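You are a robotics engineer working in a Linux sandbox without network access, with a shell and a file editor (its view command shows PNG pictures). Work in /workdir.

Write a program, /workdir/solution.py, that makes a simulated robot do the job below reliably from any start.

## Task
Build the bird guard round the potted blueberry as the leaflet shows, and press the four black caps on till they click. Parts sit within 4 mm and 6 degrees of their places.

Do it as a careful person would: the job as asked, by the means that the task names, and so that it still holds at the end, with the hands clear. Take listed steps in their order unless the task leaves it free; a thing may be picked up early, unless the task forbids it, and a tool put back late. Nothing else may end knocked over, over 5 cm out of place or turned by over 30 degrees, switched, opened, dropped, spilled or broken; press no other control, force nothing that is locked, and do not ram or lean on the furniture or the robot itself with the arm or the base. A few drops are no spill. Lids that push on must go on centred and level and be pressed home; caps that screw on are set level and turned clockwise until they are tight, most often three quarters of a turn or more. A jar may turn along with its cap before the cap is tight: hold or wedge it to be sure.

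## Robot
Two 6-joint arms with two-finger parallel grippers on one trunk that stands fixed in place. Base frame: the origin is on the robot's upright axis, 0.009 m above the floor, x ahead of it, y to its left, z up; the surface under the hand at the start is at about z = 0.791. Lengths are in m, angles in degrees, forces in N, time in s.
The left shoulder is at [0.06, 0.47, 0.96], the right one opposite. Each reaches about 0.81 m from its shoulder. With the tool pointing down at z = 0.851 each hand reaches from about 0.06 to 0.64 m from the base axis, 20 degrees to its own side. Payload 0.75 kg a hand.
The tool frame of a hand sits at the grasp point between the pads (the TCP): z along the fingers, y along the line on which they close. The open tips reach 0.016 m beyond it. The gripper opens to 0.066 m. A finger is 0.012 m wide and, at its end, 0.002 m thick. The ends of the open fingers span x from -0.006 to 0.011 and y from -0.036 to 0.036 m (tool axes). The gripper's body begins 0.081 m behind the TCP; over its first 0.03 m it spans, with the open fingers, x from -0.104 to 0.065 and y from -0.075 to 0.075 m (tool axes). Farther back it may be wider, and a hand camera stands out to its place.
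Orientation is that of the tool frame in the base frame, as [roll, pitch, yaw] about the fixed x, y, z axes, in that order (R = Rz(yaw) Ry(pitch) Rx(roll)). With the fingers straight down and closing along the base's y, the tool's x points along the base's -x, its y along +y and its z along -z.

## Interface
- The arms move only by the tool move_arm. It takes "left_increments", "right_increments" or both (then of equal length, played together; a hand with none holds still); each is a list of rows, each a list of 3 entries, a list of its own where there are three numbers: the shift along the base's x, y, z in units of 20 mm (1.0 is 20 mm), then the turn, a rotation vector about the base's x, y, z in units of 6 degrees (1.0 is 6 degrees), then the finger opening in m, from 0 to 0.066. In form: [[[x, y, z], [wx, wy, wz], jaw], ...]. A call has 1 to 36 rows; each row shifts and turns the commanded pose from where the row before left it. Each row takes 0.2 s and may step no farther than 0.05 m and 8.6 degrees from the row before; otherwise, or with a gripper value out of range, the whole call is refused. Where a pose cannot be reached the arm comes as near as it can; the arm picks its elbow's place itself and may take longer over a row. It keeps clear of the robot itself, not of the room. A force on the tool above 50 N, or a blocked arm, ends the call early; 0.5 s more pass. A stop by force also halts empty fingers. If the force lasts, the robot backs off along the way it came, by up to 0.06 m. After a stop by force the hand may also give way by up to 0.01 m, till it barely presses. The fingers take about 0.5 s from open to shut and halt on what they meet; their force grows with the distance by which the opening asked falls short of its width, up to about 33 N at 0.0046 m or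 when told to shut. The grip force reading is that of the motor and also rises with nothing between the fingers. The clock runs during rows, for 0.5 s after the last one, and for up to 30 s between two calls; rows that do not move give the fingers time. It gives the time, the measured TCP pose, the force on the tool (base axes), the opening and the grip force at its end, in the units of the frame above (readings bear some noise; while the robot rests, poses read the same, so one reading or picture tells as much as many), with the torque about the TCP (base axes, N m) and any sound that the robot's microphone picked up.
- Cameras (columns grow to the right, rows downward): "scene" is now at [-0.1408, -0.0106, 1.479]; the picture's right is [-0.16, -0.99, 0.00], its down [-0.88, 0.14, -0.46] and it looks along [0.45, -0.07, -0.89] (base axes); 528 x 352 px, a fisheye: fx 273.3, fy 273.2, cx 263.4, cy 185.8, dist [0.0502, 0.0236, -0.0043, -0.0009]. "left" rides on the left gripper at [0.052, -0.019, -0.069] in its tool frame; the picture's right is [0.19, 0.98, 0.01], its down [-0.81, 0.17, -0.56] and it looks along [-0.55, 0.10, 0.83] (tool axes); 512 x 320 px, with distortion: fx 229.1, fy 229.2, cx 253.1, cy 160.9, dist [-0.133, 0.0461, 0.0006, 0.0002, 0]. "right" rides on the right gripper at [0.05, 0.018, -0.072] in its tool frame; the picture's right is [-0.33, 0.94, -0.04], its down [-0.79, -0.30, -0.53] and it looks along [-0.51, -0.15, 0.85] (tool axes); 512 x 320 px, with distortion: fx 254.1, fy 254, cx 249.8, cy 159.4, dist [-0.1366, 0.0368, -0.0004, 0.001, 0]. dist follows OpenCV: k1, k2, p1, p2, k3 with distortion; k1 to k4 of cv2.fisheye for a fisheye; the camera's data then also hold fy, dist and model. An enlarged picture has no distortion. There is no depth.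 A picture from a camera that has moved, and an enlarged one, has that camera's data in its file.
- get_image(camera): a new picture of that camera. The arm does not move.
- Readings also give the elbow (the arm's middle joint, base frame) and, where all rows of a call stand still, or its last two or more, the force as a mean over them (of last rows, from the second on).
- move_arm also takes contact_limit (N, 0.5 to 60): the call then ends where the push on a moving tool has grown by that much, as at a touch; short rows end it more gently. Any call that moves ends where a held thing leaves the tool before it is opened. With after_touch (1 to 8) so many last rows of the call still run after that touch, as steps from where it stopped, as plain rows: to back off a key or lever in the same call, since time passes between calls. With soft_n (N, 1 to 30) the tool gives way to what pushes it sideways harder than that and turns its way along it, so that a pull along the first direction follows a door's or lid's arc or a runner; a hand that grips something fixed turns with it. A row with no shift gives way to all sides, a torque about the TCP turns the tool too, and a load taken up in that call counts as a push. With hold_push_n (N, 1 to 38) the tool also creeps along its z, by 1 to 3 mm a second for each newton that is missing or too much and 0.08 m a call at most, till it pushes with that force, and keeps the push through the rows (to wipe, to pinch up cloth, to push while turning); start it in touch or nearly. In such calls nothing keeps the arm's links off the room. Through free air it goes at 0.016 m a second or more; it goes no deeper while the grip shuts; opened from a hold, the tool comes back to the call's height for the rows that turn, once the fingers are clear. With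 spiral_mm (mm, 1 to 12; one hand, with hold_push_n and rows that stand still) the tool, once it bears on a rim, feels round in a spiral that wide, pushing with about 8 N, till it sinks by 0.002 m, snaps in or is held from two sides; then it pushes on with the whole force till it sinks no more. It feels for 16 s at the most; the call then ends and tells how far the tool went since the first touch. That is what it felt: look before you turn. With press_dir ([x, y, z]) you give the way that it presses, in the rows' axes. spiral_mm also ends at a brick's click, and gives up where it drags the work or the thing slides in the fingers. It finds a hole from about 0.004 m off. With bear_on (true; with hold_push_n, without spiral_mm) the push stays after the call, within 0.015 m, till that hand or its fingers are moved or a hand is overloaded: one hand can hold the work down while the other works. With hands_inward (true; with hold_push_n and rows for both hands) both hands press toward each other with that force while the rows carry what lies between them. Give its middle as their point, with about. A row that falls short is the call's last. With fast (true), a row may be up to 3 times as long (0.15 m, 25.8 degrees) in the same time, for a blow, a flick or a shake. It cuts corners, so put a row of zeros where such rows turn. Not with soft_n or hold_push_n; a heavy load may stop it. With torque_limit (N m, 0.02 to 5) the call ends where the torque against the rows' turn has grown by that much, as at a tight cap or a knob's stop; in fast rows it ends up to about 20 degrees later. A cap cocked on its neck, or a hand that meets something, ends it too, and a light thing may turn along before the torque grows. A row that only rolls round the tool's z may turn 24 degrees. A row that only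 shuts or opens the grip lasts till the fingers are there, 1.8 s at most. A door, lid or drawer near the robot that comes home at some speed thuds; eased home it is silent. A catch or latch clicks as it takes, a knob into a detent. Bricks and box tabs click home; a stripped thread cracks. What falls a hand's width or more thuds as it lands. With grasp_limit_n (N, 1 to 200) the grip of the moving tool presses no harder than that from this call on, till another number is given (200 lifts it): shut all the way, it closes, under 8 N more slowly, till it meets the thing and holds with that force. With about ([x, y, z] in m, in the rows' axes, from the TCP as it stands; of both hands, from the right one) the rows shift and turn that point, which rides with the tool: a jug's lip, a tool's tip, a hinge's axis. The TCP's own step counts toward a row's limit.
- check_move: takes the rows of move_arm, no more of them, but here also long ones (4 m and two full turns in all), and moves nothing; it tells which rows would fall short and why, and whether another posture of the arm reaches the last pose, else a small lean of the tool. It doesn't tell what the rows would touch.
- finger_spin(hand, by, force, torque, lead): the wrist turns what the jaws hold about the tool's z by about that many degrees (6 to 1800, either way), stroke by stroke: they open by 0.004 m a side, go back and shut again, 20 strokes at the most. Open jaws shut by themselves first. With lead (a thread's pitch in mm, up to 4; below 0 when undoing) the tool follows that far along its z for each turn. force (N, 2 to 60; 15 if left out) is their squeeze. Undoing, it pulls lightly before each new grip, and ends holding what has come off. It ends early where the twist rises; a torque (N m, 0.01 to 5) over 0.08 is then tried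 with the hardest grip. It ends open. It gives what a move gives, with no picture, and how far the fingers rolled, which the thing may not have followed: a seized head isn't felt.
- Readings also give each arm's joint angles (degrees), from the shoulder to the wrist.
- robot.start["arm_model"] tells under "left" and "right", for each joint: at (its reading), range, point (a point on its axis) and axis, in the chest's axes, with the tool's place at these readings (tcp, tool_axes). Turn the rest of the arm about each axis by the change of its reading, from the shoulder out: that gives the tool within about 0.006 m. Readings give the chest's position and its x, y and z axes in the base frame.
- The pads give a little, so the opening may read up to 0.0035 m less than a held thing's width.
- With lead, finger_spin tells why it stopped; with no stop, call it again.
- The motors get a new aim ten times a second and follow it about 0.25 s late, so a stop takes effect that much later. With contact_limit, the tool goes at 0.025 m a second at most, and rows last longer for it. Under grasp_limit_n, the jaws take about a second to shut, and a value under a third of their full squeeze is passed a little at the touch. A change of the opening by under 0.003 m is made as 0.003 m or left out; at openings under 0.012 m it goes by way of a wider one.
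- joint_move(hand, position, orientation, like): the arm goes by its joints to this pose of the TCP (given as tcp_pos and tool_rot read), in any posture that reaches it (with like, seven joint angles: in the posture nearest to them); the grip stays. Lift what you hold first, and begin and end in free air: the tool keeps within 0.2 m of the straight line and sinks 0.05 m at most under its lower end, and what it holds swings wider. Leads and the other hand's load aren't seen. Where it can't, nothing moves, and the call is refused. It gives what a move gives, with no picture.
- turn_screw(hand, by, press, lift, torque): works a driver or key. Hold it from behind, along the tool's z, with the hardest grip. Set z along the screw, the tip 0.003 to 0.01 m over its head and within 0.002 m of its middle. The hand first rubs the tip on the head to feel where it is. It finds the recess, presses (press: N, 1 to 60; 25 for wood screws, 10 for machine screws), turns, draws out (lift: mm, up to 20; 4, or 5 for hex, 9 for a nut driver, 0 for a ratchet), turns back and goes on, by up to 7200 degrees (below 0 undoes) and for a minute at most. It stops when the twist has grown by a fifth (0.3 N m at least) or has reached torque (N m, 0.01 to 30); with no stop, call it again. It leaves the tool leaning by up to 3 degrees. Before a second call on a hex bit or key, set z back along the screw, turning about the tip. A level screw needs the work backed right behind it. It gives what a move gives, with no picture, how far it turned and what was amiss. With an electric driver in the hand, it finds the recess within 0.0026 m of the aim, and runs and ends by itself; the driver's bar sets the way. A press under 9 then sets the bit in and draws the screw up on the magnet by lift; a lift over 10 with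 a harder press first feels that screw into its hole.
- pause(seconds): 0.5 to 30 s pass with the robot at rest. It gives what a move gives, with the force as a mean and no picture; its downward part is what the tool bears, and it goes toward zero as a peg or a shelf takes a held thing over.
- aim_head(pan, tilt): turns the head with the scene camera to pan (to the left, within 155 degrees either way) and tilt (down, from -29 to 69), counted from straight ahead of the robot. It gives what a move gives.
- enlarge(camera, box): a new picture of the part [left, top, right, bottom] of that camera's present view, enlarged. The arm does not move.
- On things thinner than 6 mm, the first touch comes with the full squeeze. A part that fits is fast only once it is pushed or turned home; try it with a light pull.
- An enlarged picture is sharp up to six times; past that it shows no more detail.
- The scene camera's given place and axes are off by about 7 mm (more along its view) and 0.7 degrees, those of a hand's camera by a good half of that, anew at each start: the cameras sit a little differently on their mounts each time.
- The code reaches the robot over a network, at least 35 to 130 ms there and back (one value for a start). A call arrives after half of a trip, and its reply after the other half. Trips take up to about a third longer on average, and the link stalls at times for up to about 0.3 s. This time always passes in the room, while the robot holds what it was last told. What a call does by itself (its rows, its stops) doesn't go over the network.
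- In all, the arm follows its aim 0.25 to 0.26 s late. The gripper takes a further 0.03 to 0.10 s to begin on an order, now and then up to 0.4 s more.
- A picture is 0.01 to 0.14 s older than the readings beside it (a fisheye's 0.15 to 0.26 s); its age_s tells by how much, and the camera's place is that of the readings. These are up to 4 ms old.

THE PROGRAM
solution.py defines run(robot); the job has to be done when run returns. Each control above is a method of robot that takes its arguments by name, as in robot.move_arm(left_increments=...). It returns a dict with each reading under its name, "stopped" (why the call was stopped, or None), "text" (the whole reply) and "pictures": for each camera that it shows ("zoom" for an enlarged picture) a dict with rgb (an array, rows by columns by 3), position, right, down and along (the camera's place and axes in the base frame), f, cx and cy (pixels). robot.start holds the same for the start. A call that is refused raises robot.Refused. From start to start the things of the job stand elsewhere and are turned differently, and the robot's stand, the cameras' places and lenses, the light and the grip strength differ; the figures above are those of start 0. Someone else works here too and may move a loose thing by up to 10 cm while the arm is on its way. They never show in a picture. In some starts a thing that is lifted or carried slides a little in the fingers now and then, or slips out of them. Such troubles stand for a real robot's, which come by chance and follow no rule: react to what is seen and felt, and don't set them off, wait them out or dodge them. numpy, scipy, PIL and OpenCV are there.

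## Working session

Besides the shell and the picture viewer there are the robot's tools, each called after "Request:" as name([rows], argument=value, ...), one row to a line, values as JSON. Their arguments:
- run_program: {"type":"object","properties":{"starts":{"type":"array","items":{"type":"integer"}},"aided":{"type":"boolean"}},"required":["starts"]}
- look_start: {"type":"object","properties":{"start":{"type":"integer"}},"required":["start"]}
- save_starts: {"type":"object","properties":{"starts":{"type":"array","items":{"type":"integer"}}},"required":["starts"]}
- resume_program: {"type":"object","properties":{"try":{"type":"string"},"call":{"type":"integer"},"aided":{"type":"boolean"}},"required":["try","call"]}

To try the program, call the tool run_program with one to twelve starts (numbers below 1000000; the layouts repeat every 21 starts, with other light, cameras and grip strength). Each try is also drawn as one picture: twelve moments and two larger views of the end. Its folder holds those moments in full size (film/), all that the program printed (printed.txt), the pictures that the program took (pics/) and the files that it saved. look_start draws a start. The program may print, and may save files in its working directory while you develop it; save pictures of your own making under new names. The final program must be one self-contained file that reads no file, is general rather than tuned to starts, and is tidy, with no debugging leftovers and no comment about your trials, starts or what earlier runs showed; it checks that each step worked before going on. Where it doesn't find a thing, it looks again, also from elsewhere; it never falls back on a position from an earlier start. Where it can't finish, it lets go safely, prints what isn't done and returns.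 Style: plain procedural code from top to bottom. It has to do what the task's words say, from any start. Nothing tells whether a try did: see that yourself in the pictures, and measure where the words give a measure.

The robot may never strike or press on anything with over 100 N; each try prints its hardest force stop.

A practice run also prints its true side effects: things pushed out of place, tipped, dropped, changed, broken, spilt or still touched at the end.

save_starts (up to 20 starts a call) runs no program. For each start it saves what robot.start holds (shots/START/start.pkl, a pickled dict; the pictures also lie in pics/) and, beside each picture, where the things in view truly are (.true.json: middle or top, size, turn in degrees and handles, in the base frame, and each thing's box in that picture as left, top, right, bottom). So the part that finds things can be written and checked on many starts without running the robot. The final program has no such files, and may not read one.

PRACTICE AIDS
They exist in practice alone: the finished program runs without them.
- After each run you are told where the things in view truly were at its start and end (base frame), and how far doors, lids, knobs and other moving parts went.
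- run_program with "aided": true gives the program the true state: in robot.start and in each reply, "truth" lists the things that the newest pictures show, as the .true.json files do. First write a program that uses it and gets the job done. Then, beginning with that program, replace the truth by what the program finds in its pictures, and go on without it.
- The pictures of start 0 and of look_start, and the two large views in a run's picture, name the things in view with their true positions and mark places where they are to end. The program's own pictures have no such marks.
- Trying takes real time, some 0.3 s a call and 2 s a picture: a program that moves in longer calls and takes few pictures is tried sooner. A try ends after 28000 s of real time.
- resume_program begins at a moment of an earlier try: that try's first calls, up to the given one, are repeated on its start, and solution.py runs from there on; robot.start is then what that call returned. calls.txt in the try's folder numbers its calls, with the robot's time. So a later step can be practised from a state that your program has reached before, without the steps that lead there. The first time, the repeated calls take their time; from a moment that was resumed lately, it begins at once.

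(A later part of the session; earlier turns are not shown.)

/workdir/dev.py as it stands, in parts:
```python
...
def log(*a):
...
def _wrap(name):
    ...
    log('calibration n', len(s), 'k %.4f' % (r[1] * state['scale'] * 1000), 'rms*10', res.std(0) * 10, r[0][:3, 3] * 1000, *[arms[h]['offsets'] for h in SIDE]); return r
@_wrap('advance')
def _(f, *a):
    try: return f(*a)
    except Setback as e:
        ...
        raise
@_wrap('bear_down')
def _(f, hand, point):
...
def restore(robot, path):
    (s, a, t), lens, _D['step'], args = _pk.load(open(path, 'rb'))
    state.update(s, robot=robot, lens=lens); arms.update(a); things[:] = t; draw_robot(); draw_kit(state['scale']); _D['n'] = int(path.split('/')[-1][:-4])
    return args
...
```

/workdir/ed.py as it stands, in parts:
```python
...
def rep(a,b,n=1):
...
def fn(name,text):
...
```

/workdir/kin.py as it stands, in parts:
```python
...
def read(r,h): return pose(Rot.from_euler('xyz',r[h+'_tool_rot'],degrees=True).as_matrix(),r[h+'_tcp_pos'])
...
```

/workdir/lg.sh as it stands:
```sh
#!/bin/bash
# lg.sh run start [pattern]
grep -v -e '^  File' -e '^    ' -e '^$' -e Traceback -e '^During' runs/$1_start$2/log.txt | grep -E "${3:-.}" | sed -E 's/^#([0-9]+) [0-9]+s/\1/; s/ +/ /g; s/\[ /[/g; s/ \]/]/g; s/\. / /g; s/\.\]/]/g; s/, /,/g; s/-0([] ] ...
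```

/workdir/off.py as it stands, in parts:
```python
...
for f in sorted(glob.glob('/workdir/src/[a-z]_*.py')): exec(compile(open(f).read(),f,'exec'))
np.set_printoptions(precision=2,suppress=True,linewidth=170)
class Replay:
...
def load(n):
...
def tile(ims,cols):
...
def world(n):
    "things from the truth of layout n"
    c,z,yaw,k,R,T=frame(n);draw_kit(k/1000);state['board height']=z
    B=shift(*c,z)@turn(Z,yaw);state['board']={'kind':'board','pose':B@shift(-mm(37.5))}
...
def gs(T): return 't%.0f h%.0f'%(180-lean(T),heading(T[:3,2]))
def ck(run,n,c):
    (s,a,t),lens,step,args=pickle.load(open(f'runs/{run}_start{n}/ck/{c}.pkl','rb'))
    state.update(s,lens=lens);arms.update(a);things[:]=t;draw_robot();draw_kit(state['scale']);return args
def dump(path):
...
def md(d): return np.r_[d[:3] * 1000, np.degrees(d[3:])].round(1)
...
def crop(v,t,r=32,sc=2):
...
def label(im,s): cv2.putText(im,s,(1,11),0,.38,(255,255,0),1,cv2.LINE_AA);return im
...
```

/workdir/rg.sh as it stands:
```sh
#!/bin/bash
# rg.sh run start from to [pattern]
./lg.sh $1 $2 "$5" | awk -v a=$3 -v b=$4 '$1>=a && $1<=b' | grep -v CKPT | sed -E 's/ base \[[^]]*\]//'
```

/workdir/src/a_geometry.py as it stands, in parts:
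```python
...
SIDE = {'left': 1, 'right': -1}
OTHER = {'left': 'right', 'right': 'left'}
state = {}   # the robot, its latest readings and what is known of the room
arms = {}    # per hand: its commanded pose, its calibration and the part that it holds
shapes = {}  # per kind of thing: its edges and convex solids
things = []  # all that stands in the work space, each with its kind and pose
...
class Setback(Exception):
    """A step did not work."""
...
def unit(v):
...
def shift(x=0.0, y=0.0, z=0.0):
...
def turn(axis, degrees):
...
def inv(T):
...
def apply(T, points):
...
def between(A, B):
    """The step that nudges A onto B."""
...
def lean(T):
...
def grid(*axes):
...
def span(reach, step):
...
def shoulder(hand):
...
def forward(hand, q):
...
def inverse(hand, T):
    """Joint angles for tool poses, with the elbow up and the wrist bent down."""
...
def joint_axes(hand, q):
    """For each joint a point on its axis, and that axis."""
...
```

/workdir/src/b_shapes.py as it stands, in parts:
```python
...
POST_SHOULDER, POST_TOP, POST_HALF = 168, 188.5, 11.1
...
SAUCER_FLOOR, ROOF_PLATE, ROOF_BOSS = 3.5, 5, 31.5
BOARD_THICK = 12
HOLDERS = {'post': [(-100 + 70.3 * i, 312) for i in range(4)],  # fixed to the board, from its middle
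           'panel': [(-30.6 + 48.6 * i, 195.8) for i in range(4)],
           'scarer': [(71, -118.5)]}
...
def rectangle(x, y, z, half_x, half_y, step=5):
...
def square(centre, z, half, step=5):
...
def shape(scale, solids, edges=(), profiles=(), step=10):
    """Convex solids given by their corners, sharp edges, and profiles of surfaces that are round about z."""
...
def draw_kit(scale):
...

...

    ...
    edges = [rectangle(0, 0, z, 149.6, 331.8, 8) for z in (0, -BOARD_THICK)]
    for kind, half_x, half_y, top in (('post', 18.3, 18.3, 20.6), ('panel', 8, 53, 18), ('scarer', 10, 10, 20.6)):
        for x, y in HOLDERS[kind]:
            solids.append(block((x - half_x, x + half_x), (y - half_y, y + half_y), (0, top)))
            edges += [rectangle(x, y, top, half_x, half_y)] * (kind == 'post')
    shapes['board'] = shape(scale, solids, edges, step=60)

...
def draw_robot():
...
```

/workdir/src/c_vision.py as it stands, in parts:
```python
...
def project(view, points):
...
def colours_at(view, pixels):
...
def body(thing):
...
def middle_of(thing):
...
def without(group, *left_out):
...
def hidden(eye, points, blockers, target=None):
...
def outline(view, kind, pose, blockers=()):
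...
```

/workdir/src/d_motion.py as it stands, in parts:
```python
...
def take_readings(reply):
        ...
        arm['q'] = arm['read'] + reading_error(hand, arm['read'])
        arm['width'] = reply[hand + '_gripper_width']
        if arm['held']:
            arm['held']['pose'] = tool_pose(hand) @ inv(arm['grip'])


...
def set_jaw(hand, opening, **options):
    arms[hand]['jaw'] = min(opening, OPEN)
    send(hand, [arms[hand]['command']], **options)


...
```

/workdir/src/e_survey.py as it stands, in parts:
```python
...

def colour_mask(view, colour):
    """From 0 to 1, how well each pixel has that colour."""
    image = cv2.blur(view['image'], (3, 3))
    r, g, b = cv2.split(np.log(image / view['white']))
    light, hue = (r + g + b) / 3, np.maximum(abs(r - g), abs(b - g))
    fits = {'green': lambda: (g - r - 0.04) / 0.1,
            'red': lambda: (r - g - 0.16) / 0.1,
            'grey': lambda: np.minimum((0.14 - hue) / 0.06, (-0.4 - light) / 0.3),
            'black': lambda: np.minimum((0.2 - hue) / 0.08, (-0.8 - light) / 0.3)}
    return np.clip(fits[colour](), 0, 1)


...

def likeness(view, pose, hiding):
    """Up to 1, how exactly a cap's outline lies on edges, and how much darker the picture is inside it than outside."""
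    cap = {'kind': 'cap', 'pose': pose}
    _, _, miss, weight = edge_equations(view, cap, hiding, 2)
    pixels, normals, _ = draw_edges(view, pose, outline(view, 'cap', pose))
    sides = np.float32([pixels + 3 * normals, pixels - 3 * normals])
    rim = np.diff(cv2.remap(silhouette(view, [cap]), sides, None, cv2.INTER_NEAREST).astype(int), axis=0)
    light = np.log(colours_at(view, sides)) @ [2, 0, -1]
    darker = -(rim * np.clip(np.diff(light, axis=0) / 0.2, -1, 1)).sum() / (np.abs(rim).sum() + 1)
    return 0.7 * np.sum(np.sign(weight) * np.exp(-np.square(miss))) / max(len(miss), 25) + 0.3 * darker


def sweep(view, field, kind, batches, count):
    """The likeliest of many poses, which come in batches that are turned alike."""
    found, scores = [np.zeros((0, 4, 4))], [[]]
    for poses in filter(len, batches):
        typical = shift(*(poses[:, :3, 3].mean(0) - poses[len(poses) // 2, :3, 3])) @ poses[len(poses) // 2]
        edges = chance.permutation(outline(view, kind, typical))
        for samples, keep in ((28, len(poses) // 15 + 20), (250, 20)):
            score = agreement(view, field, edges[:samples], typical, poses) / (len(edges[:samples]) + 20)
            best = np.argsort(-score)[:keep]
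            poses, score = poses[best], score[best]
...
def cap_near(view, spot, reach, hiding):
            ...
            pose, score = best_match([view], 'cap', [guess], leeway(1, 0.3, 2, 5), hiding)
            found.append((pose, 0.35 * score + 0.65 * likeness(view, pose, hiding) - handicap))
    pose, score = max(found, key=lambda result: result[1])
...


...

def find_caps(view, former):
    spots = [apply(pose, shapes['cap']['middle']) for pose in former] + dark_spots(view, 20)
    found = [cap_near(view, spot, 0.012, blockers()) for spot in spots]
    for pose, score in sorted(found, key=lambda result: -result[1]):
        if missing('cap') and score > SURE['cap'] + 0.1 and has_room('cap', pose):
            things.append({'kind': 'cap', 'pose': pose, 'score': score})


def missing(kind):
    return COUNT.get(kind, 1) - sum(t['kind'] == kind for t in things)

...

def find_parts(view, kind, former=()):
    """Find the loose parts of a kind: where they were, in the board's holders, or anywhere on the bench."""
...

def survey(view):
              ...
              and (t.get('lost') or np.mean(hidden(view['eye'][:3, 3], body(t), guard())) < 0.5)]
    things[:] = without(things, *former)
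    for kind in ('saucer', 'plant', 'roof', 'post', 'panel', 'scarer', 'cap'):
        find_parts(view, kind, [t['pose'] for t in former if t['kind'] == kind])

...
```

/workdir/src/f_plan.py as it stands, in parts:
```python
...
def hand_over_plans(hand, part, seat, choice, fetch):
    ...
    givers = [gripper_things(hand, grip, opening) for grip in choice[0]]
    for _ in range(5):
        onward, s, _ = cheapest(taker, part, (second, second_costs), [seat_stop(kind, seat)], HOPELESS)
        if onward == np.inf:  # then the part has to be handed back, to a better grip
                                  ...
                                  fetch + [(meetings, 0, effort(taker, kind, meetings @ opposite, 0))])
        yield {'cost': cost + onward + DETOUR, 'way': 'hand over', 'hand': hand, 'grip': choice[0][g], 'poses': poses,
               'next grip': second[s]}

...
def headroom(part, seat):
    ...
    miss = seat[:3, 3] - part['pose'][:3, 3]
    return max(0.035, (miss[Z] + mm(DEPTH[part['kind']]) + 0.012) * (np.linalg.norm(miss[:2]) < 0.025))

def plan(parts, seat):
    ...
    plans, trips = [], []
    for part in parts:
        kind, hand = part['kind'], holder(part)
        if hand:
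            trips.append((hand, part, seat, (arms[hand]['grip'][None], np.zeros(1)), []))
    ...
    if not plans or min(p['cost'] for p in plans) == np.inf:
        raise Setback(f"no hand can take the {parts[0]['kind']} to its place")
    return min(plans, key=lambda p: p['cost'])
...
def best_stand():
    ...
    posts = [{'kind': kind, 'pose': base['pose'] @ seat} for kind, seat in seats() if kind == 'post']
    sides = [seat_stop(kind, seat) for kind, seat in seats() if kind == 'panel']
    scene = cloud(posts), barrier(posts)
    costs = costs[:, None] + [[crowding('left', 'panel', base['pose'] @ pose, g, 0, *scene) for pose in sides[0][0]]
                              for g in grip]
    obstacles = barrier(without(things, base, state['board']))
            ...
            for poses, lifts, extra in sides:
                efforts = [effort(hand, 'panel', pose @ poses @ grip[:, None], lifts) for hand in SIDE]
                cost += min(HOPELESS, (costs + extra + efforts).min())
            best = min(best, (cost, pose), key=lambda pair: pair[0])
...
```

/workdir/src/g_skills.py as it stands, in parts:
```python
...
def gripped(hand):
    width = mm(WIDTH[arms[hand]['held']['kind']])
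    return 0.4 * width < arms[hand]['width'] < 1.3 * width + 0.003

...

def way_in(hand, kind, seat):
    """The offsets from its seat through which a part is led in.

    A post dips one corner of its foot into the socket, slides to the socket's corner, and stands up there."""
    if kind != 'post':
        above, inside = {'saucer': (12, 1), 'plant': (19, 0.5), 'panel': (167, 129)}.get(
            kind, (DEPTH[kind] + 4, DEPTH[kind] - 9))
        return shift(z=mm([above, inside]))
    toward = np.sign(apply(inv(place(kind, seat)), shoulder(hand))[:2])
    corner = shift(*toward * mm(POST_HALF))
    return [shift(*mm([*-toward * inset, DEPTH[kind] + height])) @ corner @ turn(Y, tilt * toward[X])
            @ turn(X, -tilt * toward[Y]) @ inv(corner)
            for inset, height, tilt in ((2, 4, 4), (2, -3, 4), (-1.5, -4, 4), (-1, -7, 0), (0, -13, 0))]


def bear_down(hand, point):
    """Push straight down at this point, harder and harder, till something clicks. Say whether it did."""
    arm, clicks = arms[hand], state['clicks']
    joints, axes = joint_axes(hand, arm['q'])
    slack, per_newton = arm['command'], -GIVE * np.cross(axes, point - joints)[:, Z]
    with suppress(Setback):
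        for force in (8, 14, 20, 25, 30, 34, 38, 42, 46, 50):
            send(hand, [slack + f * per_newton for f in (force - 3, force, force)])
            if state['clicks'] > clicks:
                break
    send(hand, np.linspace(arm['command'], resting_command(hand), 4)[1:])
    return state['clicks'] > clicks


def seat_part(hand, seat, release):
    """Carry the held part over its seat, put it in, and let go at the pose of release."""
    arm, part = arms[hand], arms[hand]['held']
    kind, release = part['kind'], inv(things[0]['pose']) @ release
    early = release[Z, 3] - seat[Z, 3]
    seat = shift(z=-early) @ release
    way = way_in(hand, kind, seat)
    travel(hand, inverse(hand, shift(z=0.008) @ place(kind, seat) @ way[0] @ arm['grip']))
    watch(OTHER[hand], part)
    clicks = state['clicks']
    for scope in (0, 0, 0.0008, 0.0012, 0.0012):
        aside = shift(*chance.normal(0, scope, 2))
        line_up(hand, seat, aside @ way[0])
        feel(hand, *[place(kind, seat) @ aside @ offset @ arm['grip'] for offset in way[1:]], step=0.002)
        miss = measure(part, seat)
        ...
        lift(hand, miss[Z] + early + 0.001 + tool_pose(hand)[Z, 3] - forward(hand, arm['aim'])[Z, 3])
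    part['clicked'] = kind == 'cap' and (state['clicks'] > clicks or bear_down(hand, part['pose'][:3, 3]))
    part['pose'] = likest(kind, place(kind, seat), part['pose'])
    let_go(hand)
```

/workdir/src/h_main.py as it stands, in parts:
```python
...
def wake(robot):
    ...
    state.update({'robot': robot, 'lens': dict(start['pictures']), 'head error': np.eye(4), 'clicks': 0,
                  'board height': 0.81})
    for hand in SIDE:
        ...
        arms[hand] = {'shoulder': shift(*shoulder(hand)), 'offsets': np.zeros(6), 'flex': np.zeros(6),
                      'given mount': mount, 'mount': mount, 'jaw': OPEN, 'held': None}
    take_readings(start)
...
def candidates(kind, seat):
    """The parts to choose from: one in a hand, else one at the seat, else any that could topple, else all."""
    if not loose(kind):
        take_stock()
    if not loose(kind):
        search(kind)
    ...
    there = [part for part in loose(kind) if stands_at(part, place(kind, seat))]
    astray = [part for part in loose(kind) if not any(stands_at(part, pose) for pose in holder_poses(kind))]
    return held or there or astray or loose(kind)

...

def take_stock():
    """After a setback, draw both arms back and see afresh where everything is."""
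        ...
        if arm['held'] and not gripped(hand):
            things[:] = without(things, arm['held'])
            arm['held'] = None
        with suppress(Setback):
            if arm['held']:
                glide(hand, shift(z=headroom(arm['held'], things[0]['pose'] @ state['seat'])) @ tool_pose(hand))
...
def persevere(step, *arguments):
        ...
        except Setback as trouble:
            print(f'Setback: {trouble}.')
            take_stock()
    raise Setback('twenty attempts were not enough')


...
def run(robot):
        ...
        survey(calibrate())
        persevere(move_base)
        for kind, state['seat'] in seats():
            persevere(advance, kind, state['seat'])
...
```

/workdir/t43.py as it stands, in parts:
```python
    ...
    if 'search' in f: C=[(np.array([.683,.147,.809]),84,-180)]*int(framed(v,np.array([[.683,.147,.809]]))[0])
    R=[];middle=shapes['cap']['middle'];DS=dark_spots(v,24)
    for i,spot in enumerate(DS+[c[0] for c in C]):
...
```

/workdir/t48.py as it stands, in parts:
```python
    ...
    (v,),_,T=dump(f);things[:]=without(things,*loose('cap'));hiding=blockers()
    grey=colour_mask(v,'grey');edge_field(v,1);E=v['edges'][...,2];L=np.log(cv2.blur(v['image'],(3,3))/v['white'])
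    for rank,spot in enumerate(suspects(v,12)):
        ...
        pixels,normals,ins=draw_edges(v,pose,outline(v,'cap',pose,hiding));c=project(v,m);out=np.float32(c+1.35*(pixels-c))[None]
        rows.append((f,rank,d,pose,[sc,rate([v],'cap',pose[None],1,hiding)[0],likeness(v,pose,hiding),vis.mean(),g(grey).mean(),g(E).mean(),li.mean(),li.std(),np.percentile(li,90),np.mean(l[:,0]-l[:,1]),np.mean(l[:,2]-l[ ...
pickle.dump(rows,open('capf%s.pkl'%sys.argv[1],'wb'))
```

```bash
cd /workdir && cat > t51.py <<'EOF'
exec(open('t49.py').read().split("print(pos.sum")[0])
from scipy.optimize import minimize
G=np.nan_to_num(pickle.load(open('capg.pkl','rb')));A=dict(zip(N,F.T));A.update(zip('lx ly lz c res corr slope hue expl'.split(),G.T));use=pos|neg
for names in (['sc'],['sc','corr'],['sc','grey'],['sc','hue'],['sc','corr','hue'],['sc','corr','grey'],['edge','like','corr','hue'],['edge','corr','hue'],['edge','corr','grey'],['edge','like','corr','grey'],['edge','like','corr','grey','hue','res','inner','lstd','vis']):
    M=np.c_[np.array([A[n] for n in names]).T,np.ones(len(F))];y=np.where(pos,1,-1)
    w=minimize(lambda w:np.logaddexp(0,-y*(M@w))[use].sum()+.002*w[:-1]@w[:-1],np.zeros(M.shape[1])).x;s=M@w
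    print(names,w,'loss %.0f miss %d false %d'%(np.logaddexp(0,-y*s)[use].sum(),(s[pos]<0).sum(),(s[neg]>0).sum()),np.sort(s[pos])[:5].round(1),np.sort(s[neg])[-5:].round(1))
EOF
python3 t51.py
```

```text
['sc'] [ 32.36 -19.99] loss 62 miss 14 false 6 [-4.7 -3.8 -3.5 -3.1 -3. ] [0.3 0.5 0.6 0.6 1. ]
['sc', 'corr'] [ 26.74   3.85 -17.74] loss 48 miss 10 false 2 [-5.1 -4.9 -3.4 -3.3 -2.7] [-0.1 -0.1 -0.   0.2  1.3]
['sc', 'grey'] [ 28.85  11.57 -28.06] loss 45 miss 12 false 4 [-5.9 -3.2 -3.  -2.3 -2.2] [-0.3  0.5  0.5  1.3  1.4]
['sc', 'hue'] [ 30.06 -38.24 -16.31] loss 46 miss 11 false 4 [-4.2 -3.2 -3.  -2.5 -1.9] [-0.5  0.1  0.3  0.8  2.7]
['sc', 'corr', 'hue'] [ 26.18   3.29 -30.7  -15.3 ] loss 38 miss 10 false 1 [-5.9 -3.4 -2.7 -2.5 -2. ] [-0.7 -0.4 -0.4 -0.3  1.3]
['sc', 'corr', 'grey'] [ 25.19   3.31   8.5  -23.87] loss 37 miss 10 false 3 [-6.9 -3.4 -2.7 -1.9 -1.6] [-0.5 -0.1  0.2  0.5  0.8]
['edge', 'like', 'corr', 'hue'] [ 14.72  13.02   3.31 -23.96 -16.07] loss 36 miss 9 false 3 [-5.7 -4.6 -3.9 -2.5 -1.1] [-0.2 -0.1  0.2  0.2  0.2]
['edge', 'corr', 'hue'] [ 22.09   3.17 -23.92 -12.7 ] loss 48 miss 11 false 3 [-6.1 -5.9 -4.9 -2.8 -2.6] [-0.8 -0.4  0.3  1.4  2.2]
['edge', 'corr', 'grey'] [ 20.9    3.19   7.62 -19.99] loss 44 miss 9 false 3 [-7.  -5.6 -4.6 -2.6 -2.3] [-0.4 -0.4  0.5  0.9  2.6]
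['edge', 'like', 'corr', 'grey'] [ 14.3   13.09   3.2    7.62 -23.74] loss 33 miss 7 false 1 [-6.6 -4.2 -3.7 -2.1 -1.2] [-0.6 -0.5 -0.3 -0.   1.4]
['edge', 'like', 'corr', 'grey', 'hue', 'res', 'inner', 'lstd', 'vis'] [ 11.83  13.     2.95   9.59  -4.92   1.27   6.1    7.13  -1.12 -27.7 ] loss 24 miss 6 false 3 [-6.5 -3.1 -1.3 -0.9 -0.7] [-0.5 -0.2  0.1  0.1  0.2]
```

```bash
cd /workdir && cat ed.py | head -30; python3 - <<'EOF'
from ed import *
fn('likeness','''def likeness(view, pose, hiding):
    """How exactly a cap's outline lies on edges, and whether it is grey, darker than the ground and lit from above."""
    cap, eye = {'kind': 'cap', 'pose': pose}, view['eye'][:3, 3]
    _, _, miss, weight = edge_equations(view, cap, hiding, 2)
    exact = np.sum(np.sign(weight) * np.exp(-np.square(miss))) / max(len(miss), 25)
    pixels, normals, _ = draw_edges(view, pose, outline(view, 'cap', pose))
    sides = np.float32([pixels + 3 * normals, pixels - 3 * normals])
    rim = np.diff(cv2.remap(silhouette(view, [cap]), sides, None, cv2.INTER_NEAREST).astype(int), axis=0)
    light = np.log(colours_at(view, sides)) @ [2, 0, -1]
    darker = -(rim * np.clip(np.diff(light, axis=0) / 0.2, -1, 1)).sum() / (np.abs(rim).sum() + 1)
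    points = shapes['cap']['skin'][shapes['cap']['skin'][:, Z] > 0.001]
    normals = unit(points - np.minimum(points, mm(19.5)) * [0, 0, 1]) @ pose[:3, :3].T
    points = apply(pose, points)
    seen = (normals @ unit(eye - points[0]) > 0.45) & ~hidden(eye, points, hiding)
    if seen.sum() < 8:
        return 0
    pixels = np.float32(project(view, points[seen]))[None]
    lit = np.corrcoef(np.log(colours_at(view, pixels)[0]).mean(1), normals[seen] @ [-0.3, 0, 1])[0, 1]
    grey = cv2.remap(colour_mask(view, 'grey'), pixels, None, cv2.INTER_LINEAR).mean()
    return 0.455 * exact + 0.195 * darker + 0.13 * np.nan_to_num(lit) + 0.3 * (grey - 1)
''')
fn('colour_mask','''def colour_mask(view, colour):
    """From 0 to 1, how well each pixel has that colour."""
    if colour not in view:
        r, g, b = cv2.split(np.log(cv2.blur(view['image'], (3, 3)) / view['white']))
        light, hue = (r + g + b) / 3, np.maximum(abs(r - g), abs(b - g))
        fits = {'green': (g - r - 0.04) / 0.1, 'grey': np.minimum((0.14 - hue) / 0.06, (-0.4 - light) / 0.3),
                'red': (r - g - 0.16) / 0.1, 'black': np.minimum((0.2 - hue) / 0.08, (-0.8 - light) / 0.3)}
        view.update({name: np.clip(fit, 0, 1) for name, fit in fits.items()})
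    return view[colour]
''')
fn('dark_spots','''def cap_spots(view, count):
    """The grey places at which the outline of a cap shows most clearly."""
    spots, middle = bench_spots(0.002), shapes['cap']['middle']
    spots[..., Z] = height_at(relief(), spots) + mm(13)
    mask = colour_mask(view, 'grey') * (1 - silhouette(view, [t for t in blockers() if t['kind'] not in FLAT]))
    spots = spots[cv2.blur(cv2.remap(mask, np.float32(project(view, spots)), None, cv2.INTER_LINEAR), (9, 9)) > 0.5]
    patches = spots[:, :2] // 0.1 @ [100, 1]
    batches = (shift(*spots[patches == patch].T) @ stance @ shift(*-middle)
               for patch in np.unique(patches) for stance in lying([0, *FALLEN['cap']], 15)[23:])
    distinct = []
    for pose in sweep(view, edge_field(view, 2), 'cap', batches, 30 * count):
        if all(np.linalg.norm(apply(pose, middle) - other) > 0.02 for other in distinct):
            distinct.append(apply(pose, middle))
    return distinct[:count]
''')
rep("dark_spots(view, 20)","cap_spots(view, 12)")
rep("0.35 * score + 0.65 * likeness(view, pose, hiding)","0.35 * score + likeness(view, pose, hiding)")
EOF
grep -n "'white'\|cap_near" src/*.py
```

```text
import glob
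def rep(a,b,n=1):
    hits=[f for f in sorted(glob.glob('/workdir/src/*.py'))+['/workdir/dev.py'] if a in open(f).read()]
    assert len(hits)==1 and open(hits[0]).read().count(a)==n,(a[:60],hits)
    s=open(hits[0]).read();open(hits[0],'w').write(s.replace(a,b))
def fn(name,text):
    "replace a top-level function"
    import re
    for f in sorted(glob.glob('/workdir/src/*.py')):
        s=open(f).read();m=re.search(r'^def %s\(.*?(?=\n\n\n|\Z)'%name,s,re.S|re.M)
        if m:
            t=text.strip('\n');open(f,'w').write((s[:m.start()]+t+s[m.end():] if t else s[:m.start()]+s[m.end()+3:]).rstrip('\n')+'\n');return
    raise KeyError(name)
src/c_vision.py:63:    whole['white'] = np.float32(0.6 * bench + 0.4 * bench.mean())  # some of the bench's tint is its own
src/e_survey.py:15:        r, g, b = cv2.split(np.log(cv2.blur(view['image'], (3, 3)) / view['white']))
src/e_survey.py:189:def cap_near(view, spot, reach, hiding):
src/e_survey.py:213:    found = [cap_near(view, spot, 0.012, blockers()) for spot in spots]
src/g_skills.py:55:        guesses += [cap_near(view, middle_of(part), 0.021, hiding)[0] for view in views]
src/g_skills.py:188:                view['white'] = whole['white'] * np.median(ratios, axis=(0, 1))
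```

```bash
cd /workdir && python3 - <<'EOF'
import glob,pickle,numpy as np
for d in ('022_start22','021_start49','021_start35','020_start4'):
    print(d,[(v['camera'][0],*v['white'].round().astype(int).tolist()) for f in sorted(glob.glob(f'runs/{d}/o/*search.pkl')+glob.glob(f'runs/{d}/o/*survey.pkl'))[:14] for v in pickle.load(open(f,'rb'))[1] if 'white' in v])
EOF
```

```text
022_start22 [('s', 236, 238, 240), ('r', 272, 268, 264), ('l', 249, 245, 238), ('l', 246, 241, 234), ('r', 278, 265, 261), ('l', 223, 233, 213), ('l', 251, 247, 241), ('r', 247, 237, 234), ('l', 244, 240, 233), ('r', 250, 238, 233), ('r', 245, 232, 229), ('l', 240, 235, 229), ('l', 249, 246, 239)]
021_start49 [('s', 231, 225, 224), ('s', 234, 228, 228), ('s', 234, 228, 229), ('s', 234, 228, 229), ('s', 234, 228, 229), ('s', 234, 228, 229), ('s', 234, 228, 229), ('s', 234, 228, 229), ('s', 234, 228, 229), ('s', 234, 228, 229), ('s', 234, 228, 229), ('s', 234, 228, 229), ('s', 234, 228, 229), ('s', 234, 228, 229)]
021_start35 [('s', 236, 216, 222), ('s', 236, 216, 222), ('s', 236, 216, 222), ('s', 236, 216, 222), ('s', 236, 216, 222), ('s', 236, 216, 222), ('s', 236, 216, 222), ('s', 236, 216, 222), ('s', 236, 216, 222), ('s', 236, 216, 222), ('s', 236, 216, 222), ('s', 236, 216, 222), ('s', 236, 216, 222), ('s', 236, 216, 222)]
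020_start4 [('s', 211, 202, 160), ('s', 218, 209, 165), ('s', 217, 209, 165), ('s', 217, 209, 165), ('s', 217, 209, 165), ('s', 218, 209, 165), ('s', 218, 209, 165), ('s', 217, 209, 165), ('s', 218, 209, 165), ('s', 217, 209, 165), ('s', 217, 209, 165)]
```

```bash
cd /workdir && python3 - <<'EOF'
from ed import *
rep("None, cv2.INTER_LINEAR).mean()\n","None, cv2.INTER_LINEAR).mean() if 'white' in view else 1\n")
rep("cap_near(view, spot, 0.012, blockers())","cap_near(view, spot, 0.0075, blockers())")
EOF
cat > t52.py <<'EOF'
"scores of the cap finder on all dumps"
exec(open('off.py').read())
S={**pickle.load(open('capset0.pkl','rb')),**pickle.load(open('capset1.pkl','rb'))};rows=[]
for f,(C,DS,R) in sorted(S.items())[int(sys.argv[1])::2]:
    (v,),_,T=dump(f);things[:]=without(things,*loose('cap'));hiding=blockers();L=[]
    for pose,sc in sorted([cap_near(v,s,.0075,hiding) for s in cap_spots(v,12)],key=lambda r:-r[1]):
        cap={'kind':'cap','pose':pose};m=middle_of(cap)
        d=min([np.linalg.norm(np.cross(m-c[0],unit(v['eye'][:3,3]-c[0]))) for c in C]+[1])
        if has_room('cap',pose) and all(np.linalg.norm(m-o)>.018 for o in L): L.append(m);rows.append((f,d,sc,crop(v,cap,int(.024*v['f']/np.linalg.norm(m-v['eye'][:3,3])),1.5) if sc>.45 or d<.01 else None))
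pickle.dump(rows,open('capr%s.pkl'%sys.argv[1],'wb'))
EOF
cat > t53.py <<'EOF'
exec(open('off.py').read())
rows=pickle.load(open('capr0.pkl','rb'))+pickle.load(open('capr1.pkl','rb'))
P=sorted([r for r in rows if r[1]<.01],key=lambda r:r[2]);Q=sorted([r for r in rows if r[1]>=.01],key=lambda r:-r[2])
print(len(P),np.array([r[2] for r in P[:24]]),np.array([r[2] for r in Q[:16]]))
cv2.imwrite('v/a.png',tile([label(cv2.resize(r[3],(120,120)),'%s %.2f %.0f'%(r[0].split('start')[1][:9].replace('/o/',':'),r[2],min(99,r[1]*1000))) for r in P[:16]+Q[:8]],8))
EOF
(OMP_NUM_THREADS=1 python3 t52.py 0 & OMP_NUM_THREADS=1 python3 t52.py 1; wait) 2>&1 | tail -5; python3 t53.py
```

```text
150 [0.01 0.54 0.55 0.56 0.58 0.58 0.59 0.65 0.66 0.67 0.7  0.7  0.71 0.71 0.71 0.73 0.73 0.73 0.74 0.74 0.74 0.75 0.75 0.76] [0.65 0.65 0.65 0.64 0.63 0.63 0.62 0.6  0.59 0.59 0.58 0.57 0.57 0.57 0.57 0.56]
```

View /workdir/v/a.png

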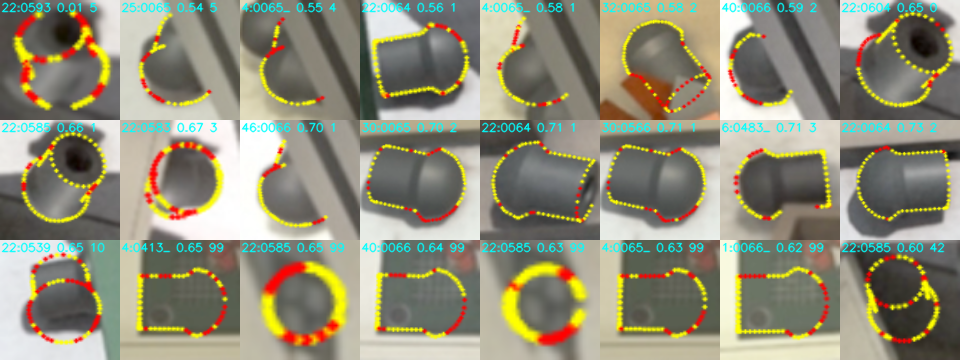

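```bash
cd /workdir && python3 - <<'EOF'
from ed import *
rep("""    lit = np.corrcoef(np.log(colours_at(view, pixels)[0]).mean(1), normals[seen] @ [-0.3, 0, 1])[0, 1]
""","""    shading = np.cov(np.log(colours_at(view, pixels)[0]).mean(1), normals[seen] @ [-0.3, 0, 1]) + 0.006 * np.eye(2)
    lit = shading[0, 1] / np.sqrt(shading[0, 0] * shading[1, 1])
""")
rep("0.13 * np.nan_to_num(lit)","0.15 * lit")
fn('find_caps','''def find_caps(view, former):
    """Find the loose caps. A place where a cap was sought in vain counts for less each time."""
    found = []
    for spot in [apply(pose, shapes['cap']['middle']) for pose in former] + cap_spots(view, 12):
        pose, score = cap_near(view, spot, 0.0075, blockers())
        found.append((pose, score - 0.07 * sum(np.linalg.norm(spot - vain) < 0.015 for vain in state['in vain'])))
    for pose, score in sorted(found, key=lambda result: -result[1]):
        if missing('cap') and score > 0.6 - 0.04 * min(state['searches'], 4) and has_room('cap', pose):
            things.append({'kind': 'cap', 'pose': pose, 'score': score})
''')
rep("""    things[:] = without(things, *former)
""","""    things[:] = without(things, *former)
    state['in vain'] += [middle_of(t) for t in former if t.get('lost')]
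""")
rep("""                  'board height': 0.81})""","""                  'board height': 0.81, 'in vain': [], 'searches': 0})""")
rep("""    if not loose(kind):
        raise Setback(f'no loose""","""    if not loose(kind):
        state['searches'] += 1
        raise Setback(f'no loose""")
rep("""        raise Setback(f"no hand can take""","""        for part in parts:
            part['lost'] = not holder(part)
        raise Setback(f"no hand can take""")
rep("    state.update(s, robot=robot, lens=lens);","    state.update({'in vain': [], 'searches': 0}); state.update(s, robot=robot, lens=lens);")
EOF
sed -i "s/^np.set_printoptions(precision=2/state.update({'in vain':[],'searches':0});np.set_printoptions(precision=2/" off.py
W=150 ./rg.sh 021 40 160 183; ls runs/021_start40/ck runs/021_start40/o | grep -E "^01[67]|^1[5-9]" | tr '\n' ' '; cat > t54.py <<'EOF'
exec(open('off.py').read())
vs,part,T=dump('runs/021_start40/o/0175_post.pkl');hand=holder(part);print(hand,arms[hand]['grip'][:3,3],gs(arms[hand]['grip']))
seat=things[0]['pose']@state['seat']
for p in hand_over_plans(hand,part,seat,(arms[hand]['grip'][None],np.zeros(1)),[]): print(p['cost'],p['next grip'][:3,3],gs(p['next grip']))
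sec,c=square_grips('post')
print([(gs(g),round(g[2,3],3),round(x,1)) for g,cc in zip(sec,c) for x in [cheapest(OTHER[hand],part,(g[None],cc[None]),[seat_stop('post',seat)])[0]] if x<9])
x, y, z, yaw = grid((0.22, 0.28, 0.34), span(0.08, 0.08), (0.1, 0.16), np.arange(0, 360, 90))
meetings = shift(x, y, z + state['board height']) @ turn(Z, yaw);print(np.sort(effort(hand,'post',meetings@arms[hand]['grip'],0))[:9])
EOF
python3 t54.py
```

```text
162 match post slr 0.49 [-0.7 0.1 1.2 -0.5 0.7 0.4] 
162 to seat [0.2 -0.1 -0.4 0.5 -0.6 -0.9] err [-0.5 0.6 -1.3] lean 0.8/0
162 plan left hand over 2.7 grip [0 0 160.4] t25 [[8,17,87,26,75,-92],[61,17,67,12,74,-30]]
165 match post sl 0.54 [-0.4 -0.6 0 -0.1 -0.1 -0.8] err [-7.1 -3.5 -0.9] lean 1.0/0
171 took left post True width 22.6 32.7 [0.7 0 0.1 0 0.1 0]
175 match post slr 0.55 [4.1 3.1 2.5 -1 -1.2 0.1] err [0.3 1.5 0.4] lean 2.5/3
175 SETBACK no hand can take the post to its place ['plan']
183 SETBACK no hand can take the post to its place ['plan']
162.pkl 0162_post.jpg 0162_post.pkl 0165_post.jpg 0165_post.pkl 0175_post.jpg 0175_post.pkl left [ 0.   -0.    0.16] t25 h0
inf [0.   0.   0.16] t55 h0
inf [0.   0.   0.16] t45 h0
2.4535195049283334 [0.  0.  0.1] t55 h0
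inf [0.   0.   0.16] t65 h0
inf [0.   0.   0.13] t55 h0
[('t35 h0', np.float64(0.085), np.float64(5.6)), ('t35 h0', np.float64(0.129), np.float64(0.9)), ('t35 h0', np.float64(0.137), np.float64(1.5)), ('t35 h0', np.float64(0.16), np.float64(1.5)), ('t35 h0', np.float64(0.168), np.float64(2.3)), ('t45 h0', np.float64(0.078), np.float64(1.0)), ('t45 h0', np.float64(0.084), np.float64(1.5)), ('t45 h0', np.float64(0.104), np.float64(0.8)), ('t45 h0', np.float64(0.11), np.float64(1.6)), ('t45 h0', np.float64(0.129), np.float64(1.9)), ('t45 h0', np.float64(0.136), np.float64(2.6)), ('t45 h0', np.float64(0.16), np.float64(0.4)), ('t45 h0', np.float64(0.167), np.float64(1.3)), ('t55 h0', np.float64(0.083), np.float64(2.5)), ('t55 h0', np.float64(0.104), np.float64(0.5)), ('t55 h0', np.float64(0.109), np.float64(1.4)), ('t55 h0', np.float64(0.129), np.float64(0.5)), ('t55 h0', np.float64(0.135), np.float64(1.4)), ('t55 h0', np.float64(0.16), np.float64(0.4)), ('t55 h0', np.float64(0.166), np.float64(1.3)), ('t65 h0', np.float64(0.081), np.float64(5.0)), ('t65 h0', np.float64(0.104), np.float64(2.1)), ('t65 h0', np.float64(0.107), np.float64(1.8)), ('t65 h0', np.float64(0.129), np.float64(0.6)), ('t65 h0', np.float64(0.133), np.float64(1.5)), ('t65 h0', np.float64(0.16), np.float64(0.5)), ('t65 h0', np.float64(0.164), np.float64(1.4)), ('t75 h0', np.float64(0.129), np.float64(1.1)), ('t75 h0', np.float64(0.132), np.float64(2.2)), ('t75 h0', np.float64(0.16), np.float64(0.6)), ('t75 h0', np.float64(0.163), np.float64(1.6))]
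[0. 0. 0. 0. 0. 0. 0. 0. 0.]
```

```bash
cd /workdir && python3 - <<'EOF'
from ed import *
rep("""    for _ in range(5):
        onward, s, _ =""","""    found = 0
    while found < 4 and np.isfinite(second_costs).sum() > len(second) / 2:
        onward, s, _ =""")
rep("""        yield {'cost': cost + onward + DETOUR, 'way': 'hand over'""","""        found += cost < np.inf or onward == np.inf
        yield {'cost': cost + onward + DETOUR, 'way': 'hand over'""")
EOF
cat > t55.py <<'EOF'
"top view of the panel holders, rectified at their top"
exec(open('off.py').read())
ims=[]
for f in ['runs/021_start24/o/0583_survey.pkl','runs/021_start30/o/0566_survey.pkl','runs/021_start37/o/0575_survey.pkl','runs/021_start46/o/0470_survey.pkl','runs/022_start22/o/0585_search.pkl','runs/022_start22/o/0604_search.pkl']:
    (v,),_,T=dump(f);x,y=np.meshgrid(np.arange(-50,130,.2),np.arange(235,260,.2))
    im=colours_at(v,project(v,apply(state['board']['pose'],mm(np.dstack([x,y,0*x+18])))));im=(255*(np.clip(im[...,::-1]-20,0,255)/255)**.7).astype(np.uint8).copy()
    for hx,hy in HOLDERS['panel']:
        for d in(-1.9,1.9): u=int(round((hx+d+50)/.2));im[:25,u]=(0,255,255)
    ims.append(label(im,str((apply(inv(state['board']['pose']),v['eye'][:3,3])*1000).round())+' %.3f'%(state['scale']*1000)))
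cv2.imwrite('v/a.png',tile(ims,1))
EOF
python3 t55.py
```

```text
(no output)
```

View /workdir/v/a.png

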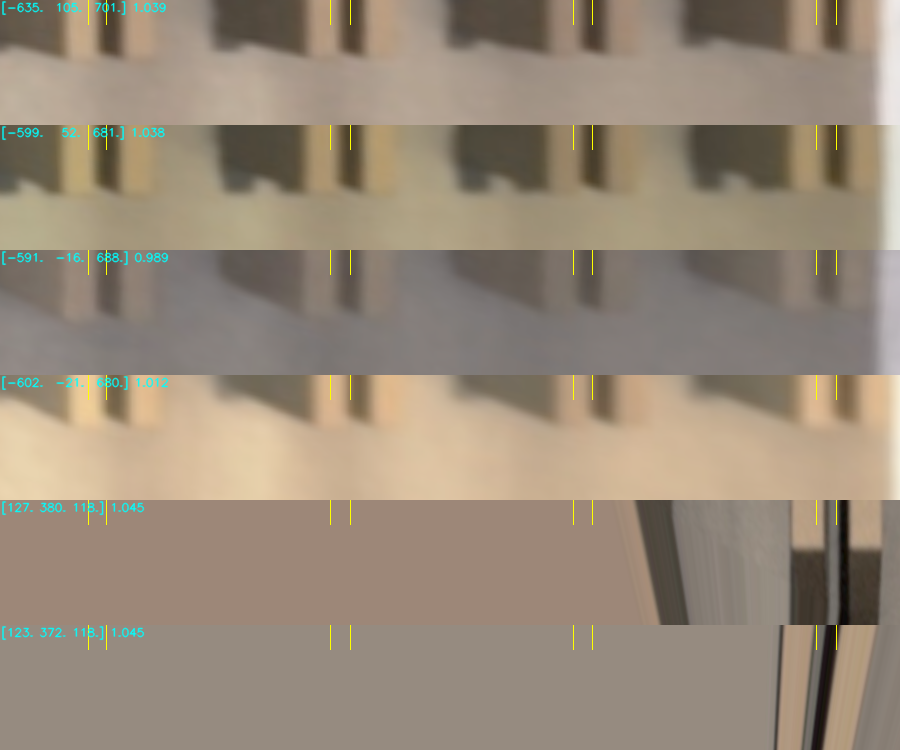

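```bash
cd /workdir && python3 - <<'EOF'
from ed import *
rep("BOARD_THICK = 12\n","BOARD_THICK, HOLDER_TOP, RAIL_HALF = 12, 20.6, 52\n")
rep("""    for kind, half_x, half_y, top in (('post', 18.3, 18.3, 20.6), ('panel', 8, 53, 18), ('scarer', 10, 10, 20.6)):""",
"""    for kind, half_x, half_y in (('post', 18.3, 18.3), ('panel', 8.6, RAIL_HALF), ('scarer', 10, 10)):""")
rep("(y - half_y, y + half_y), (0, top)))","(y - half_y, y + half_y), (0, HOLDER_TOP)))")
rep("rectangle(x, y, top, half_x, half_y)]","rectangle(x, y, HOLDER_TOP, half_x, half_y)]")
fn('seat_stop','''def depth(kind, seat):
    """How far a part sinks into a seat, which may also be one of the board's holders."""
    return mm(DEPTH[kind] if seat[Z, 3] > state['board height'] + 0.003 else HOLDER_TOP)


def seat_stop(kind, seat):
    """Deep in its seat, a part may be let go a little early, where the posts leave the hand no room."""
    poses = twins(kind, seat)
    number, early = grid(range(len(poses)), np.arange(0, depth(kind, seat) / 3.6, 0.01))
    return shift(z=early) @ poses[number], depth(kind, seat) + 0.012 - early, early / 0.03
''')
rep("(miss[Z] + mm(DEPTH[part['kind']]) + 0.012)","(miss[Z] + depth(part['kind'], seat) + 0.012)")
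rep("""    sides = [seat_stop(kind, seat) for kind, seat in seats() if kind == 'panel']""","""    sides = [seat_stop(kind, base['pose'] @ seat) for kind, seat in seats() if kind == 'panel']""")
rep("""[[crowding('left', 'panel', base['pose'] @ pose, g, 0, *scene) for pose in sides[0][0]]
                              for g in grip]""","""[[crowding('left', 'panel', pose, g, 0, *scene) for pose in sides[0][0]] for g in grip]""")
rep("""                efforts = [effort(hand, 'panel', pose @ poses @ grip[:, None], lifts) for hand in SIDE]
""","""                tools = pose @ inv(base['pose']) @ poses @ grip[:, None]
                efforts = [effort(hand, 'panel', tools, lifts) for hand in SIDE]
""")
fn('way_in','''def way_in(hand, kind, seat):
    """The offsets from its seat through which a part is led in.

    Into a tight socket or holder it dips one corner of its foot, slides to the wall, and stands up there."""
    mouth = depth(kind, seat)
    if kind != 'post' and mouth != mm(HOLDER_TOP):
        above, inside = {'saucer': (-14, -25), 'plant': (-4, -22.5), 'panel': (4, -34)}.get(kind, (4, -9))
        return shift(z=mouth + mm([above, inside]))
    toward = np.sign(apply(inv(seat), shoulder(hand))[:2])
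    corner = shift(*toward * mm(POST_HALF if kind == 'post' else [WIDTH[kind] / 2, RAIL_HALF]))
    return [shift(*-toward * mm(inset), mouth + mm(height)) @ corner @ turn(Y, tilt * toward[X])
            @ turn(X, -tilt * toward[Y]) @ inv(corner)
            for inset, height, tilt in ((2, 4, 4), (2, -3, 4), (-1.5, -4, 4), (-1, -7, 0), (0, -13, 0))]
''')
rep("way = way_in(hand, kind, seat)","way = way_in(hand, kind, place(kind, seat))")
fn('bear_down','''def bear_down(hand, point):
    """Push straight down at this point, harder and harder, till something clicks. Say whether it did."""
    arm, clicks = arms[hand], state['clicks']
    joints, axes = joint_axes(hand, arm['q'])
    slack, per_newton = arm['command'], -GIVE * np.cross(axes, point - joints)[:, Z]
    with suppress(Setback):
        for force in (8, 14, 20, 25, 30, 34, 38, 42, 46, 50):
            send(hand, [slack + f * per_newton for f in (force - 3, force, force)])
            if state['clicks'] > clicks or (tool_pose(hand) - forward(hand, arm['aim']))[Z, 3] < -0.012:
                break
    send(hand, np.linspace(arm['command'], resting_command(hand), 4)[1:])
    return state['clicks'] > clicks


def press_home(hand, cap):
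    """Set the corners of the half-shut fingers on a cap's dome and bear down on it."""
    tilt = np.arange(20, 80, 10)
    touches = shift(0.002, 0, mm(30)) @ pointing(tilt) @ shift(-0.011, 0, -0.016)
    cost, g, poses = cheapest(hand, cap, (touches, ((tilt - 60) / 40) ** 2), [(twins('cap', cap['pose']), 0.015, 0)])
    if cost == np.inf:
        raise Setback(f'the {hand} hand cannot get at the top of the cap')
    tool = poses[0] @ touches[g]
    travel(hand, inverse(hand, shift(z=0.015) @ tool), 0.013)
    settle(hand, shift(z=0.005) @ tool, 0.0007)
    feel(hand, tool)
    cap['clicked'] = bear_down(hand, cap['pose'][:3, 3])
    glide(hand, shift(z=0.015) @ tool)
''')
rep("""    part['clicked'] = kind == 'cap' and (state['clicks'] > clicks or bear_down(hand, part['pose'][:3, 3]))
    part['pose'] = likest(kind, place(kind, seat), part['pose'])
    let_go(hand)
""","""    part['pose'] = likest(kind, place(kind, seat), part['pose'])
    let_go(hand)
    part['clicked'] = kind == 'cap' and state['clicks'] > clicks
    if kind == 'cap' and not part['clicked']:
        press_home(hand, part)
""")
# slips
rep("""        arm['width'] = reply[hand + '_gripper_width']
""","""        arm['width'] = reply[hand + '_gripper_width']
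        arm['slipped'] |= f'({hand} hand): the held thing left' in str(reply.get('stopped'))
""")
rep("""    arms[hand]['jaw'] = min(opening, OPEN)
""","""    arms[hand].update(jaw=min(opening, OPEN), slipped=False)
""")
rep("'jaw': OPEN, 'held': None}","'jaw': OPEN, 'held': None, 'slipped': False}")
rep("    return 0.4 * width < arms[hand]['width']","    return not arms[hand]['slipped'] and 0.4 * width < arms[hand]['width']")
rep("""            things[:] = without(things, arm['held'])
            arm['held'] = None
""","""            things[:] = without(things, arm['held'])
            with suppress(Setback):
                let_go(hand)
""")
rep("""            print(f'Setback: {trouble}.')
            take_stock()
""","""            print(f'Setback: {trouble}.')
            with suppress(Setback):
                take_stock()
""")
# racking
rep("""def find_parts(view, kind, former=()):""","""def in_holder(part, pose):
    return np.all(np.abs(apply(inv(pose), part['pose'][:3, 3])) < [0.005, 0.03, 0.01]) and lean(part['pose']) < 30


def astray(kind):
    return [part for part in loose(kind) if not any(in_holder(part, pose) for pose in holder_poses(kind))]


def find_parts(view, kind, former=()):""")
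rep("""    astray = [part for part in loose(kind) if not any(stands_at(part, pose) for pose in holder_poses(kind))]
    return held or there or astray or loose(kind)""","""    return held or there or astray(kind) or loose(kind)""")
rep("""def take_stock():""","""def rack_panels():
    \"\"\"Take a panel that could topple one step nearer to an empty holder; say whether none is left.\"\"\"
    empty = [pose for pose in holder_poses('panel')
             if not any(in_holder(part, pose) and not holder(part) for part in loose('panel'))]
    if not astray('panel') and not any(map(holder, loose('panel'))):
        return True
    state['seat'] = inv(things[0]['pose']) @ empty[0]
    carry_on(candidates('panel', state['seat']), state['seat'])
    return False


def take_stock():""")
fn('advance','''def carry_on(parts, seat):
    """Take one of these parts one step nearer to the seat."""
    trip = plan(parts, things[0]['pose'] @ seat)
    hand, part, kind = trip['hand'], trip['part'], trip['part']['kind']
    if not holder(part):
        part['pose'] = trip['poses'][0]
        if take(hand, part, trip['grip']):
            lift(hand, headroom(part, place(kind, seat)))
            if kind != 'cap':
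                match(part, look(body(part), margin=0.025))
    elif not gripped(hand):
        raise Setback(f'the {kind} has slipped out of the {hand} hand')
    elif trip['way'] == 'hand over':
        hand_over(hand, trip['poses'][-1], trip['next grip'])
    elif trip['way'] == 'put down':
        put_down(hand, trip['poses'][-1])
    else:
        seat_part(hand, seat, trip['poses'][-1])


def advance(kind, seat):
    """Say whether a part of this kind sits in the seat; if not, bring one nearer."""
    parts = candidates(kind, seat)
    if not holder(parts[0]) and stands_at(parts[0], place(kind, seat)) and sits(parts[0], seat):
        return True
    carry_on(parts, seat)
    return False
''')
rep("""        persevere(move_base)
""","""        persevere(rack_panels)
        persevere(move_base)
""")
rep("""@_wrap('advance')
def _(f, *a):
    try: return f(*a)""","""def _guarded(f, *a):
    try: return f(*a)""")
rep("""@_wrap('bear_down')""","""for _name in ('advance', 'rack_panels', 'move_base'): _wrap(_name)(_guarded)
@_wrap('bear_down')""")
rep("arms.update(a); things[:] = t; draw_robot()","arms.update({h: dict({'slipped': False}, **x) for h, x in a.items()}); things[:] = t; draw_robot()")
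EOF
sed -i "s/arms.update(a)/arms.update({h:dict({'slipped':False},**x) for h,x in a.items()})/" off.py
cat > t56.py <<'EOF'
exec(open('off.py').read())
for f in ['runs/021_start41/o/0065_survey.pkl','runs/020_start0/o/0065_survey.pkl','runs/019_start21/o/0065_survey.pkl']:
    (v,),_,T=dump(f);things[:]=without(things,*loose('panel'));find_parts(v,'panel');B=inv(state['board']['pose'])
    print([((apply(B,p['pose'][:3,3])/state['scale']).round(1).tolist(),round(lean(p['pose']),1).item(),round(p['score'],2).item()) for p in loose('panel')],len(astray('panel')))
    empty=[pose for pose in holder_poses('panel') if not any(in_holder(part, pose) for part in loose('panel'))]
    if empty:
        p=plan(astray('panel'),empty[0]);print(p['way'],p['hand'],p['cost'],gs(p['grip']),p['grip'][:3,3],md(between(*p['poses'])))
    print(md(between(things[0]['pose'],best_stand())))
EOF
python3 t56.py
```

```text
[([117.0, 199.6, -0.3], 2.3, 0.75), ([-28.7, 199.0, -0.5], 3.2, 0.7), ([21.2, 189.9, -0.7], 4.0, 0.8), ([68.0, 198.5, -0.4], 2.5, 0.85)] 0
[0. 0. 0. 0. 0. 0.]
[([115.0, 196.9, 0.5], 1.7, 0.8), ([66.5, 196.4, 0.6], 1.8, 0.76), ([-49.7, 183.6, -0.0], 3.1, 0.84), ([17.1, 196.8, 0.4], 1.9, 0.77)] 1
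seat left 0.003426633273523669 t15 h90 [0.   0.   0.14] [ 18.4  13.7   0.1   0.8  -3.  -12.7]
[-30. -15.   0.   0.   0.  16.]
[([116.3, 195.6, -0.2], 1.4, 0.81), ([-49.6, 182.6, -0.1], 3.2, 0.81), ([18.7, 195.9, -0.1], 1.0, 0.79), ([67.5, 195.2, -0.1], 1.2, 0.8)] 1
seat left 0.0025809826591636133 t25 h90 [-0.   -0.    0.14] [ 18.2  14.8   0.1   0.8  -3.1 -12.6]
[-30. -15.   0.   0.   0.  16.]
```

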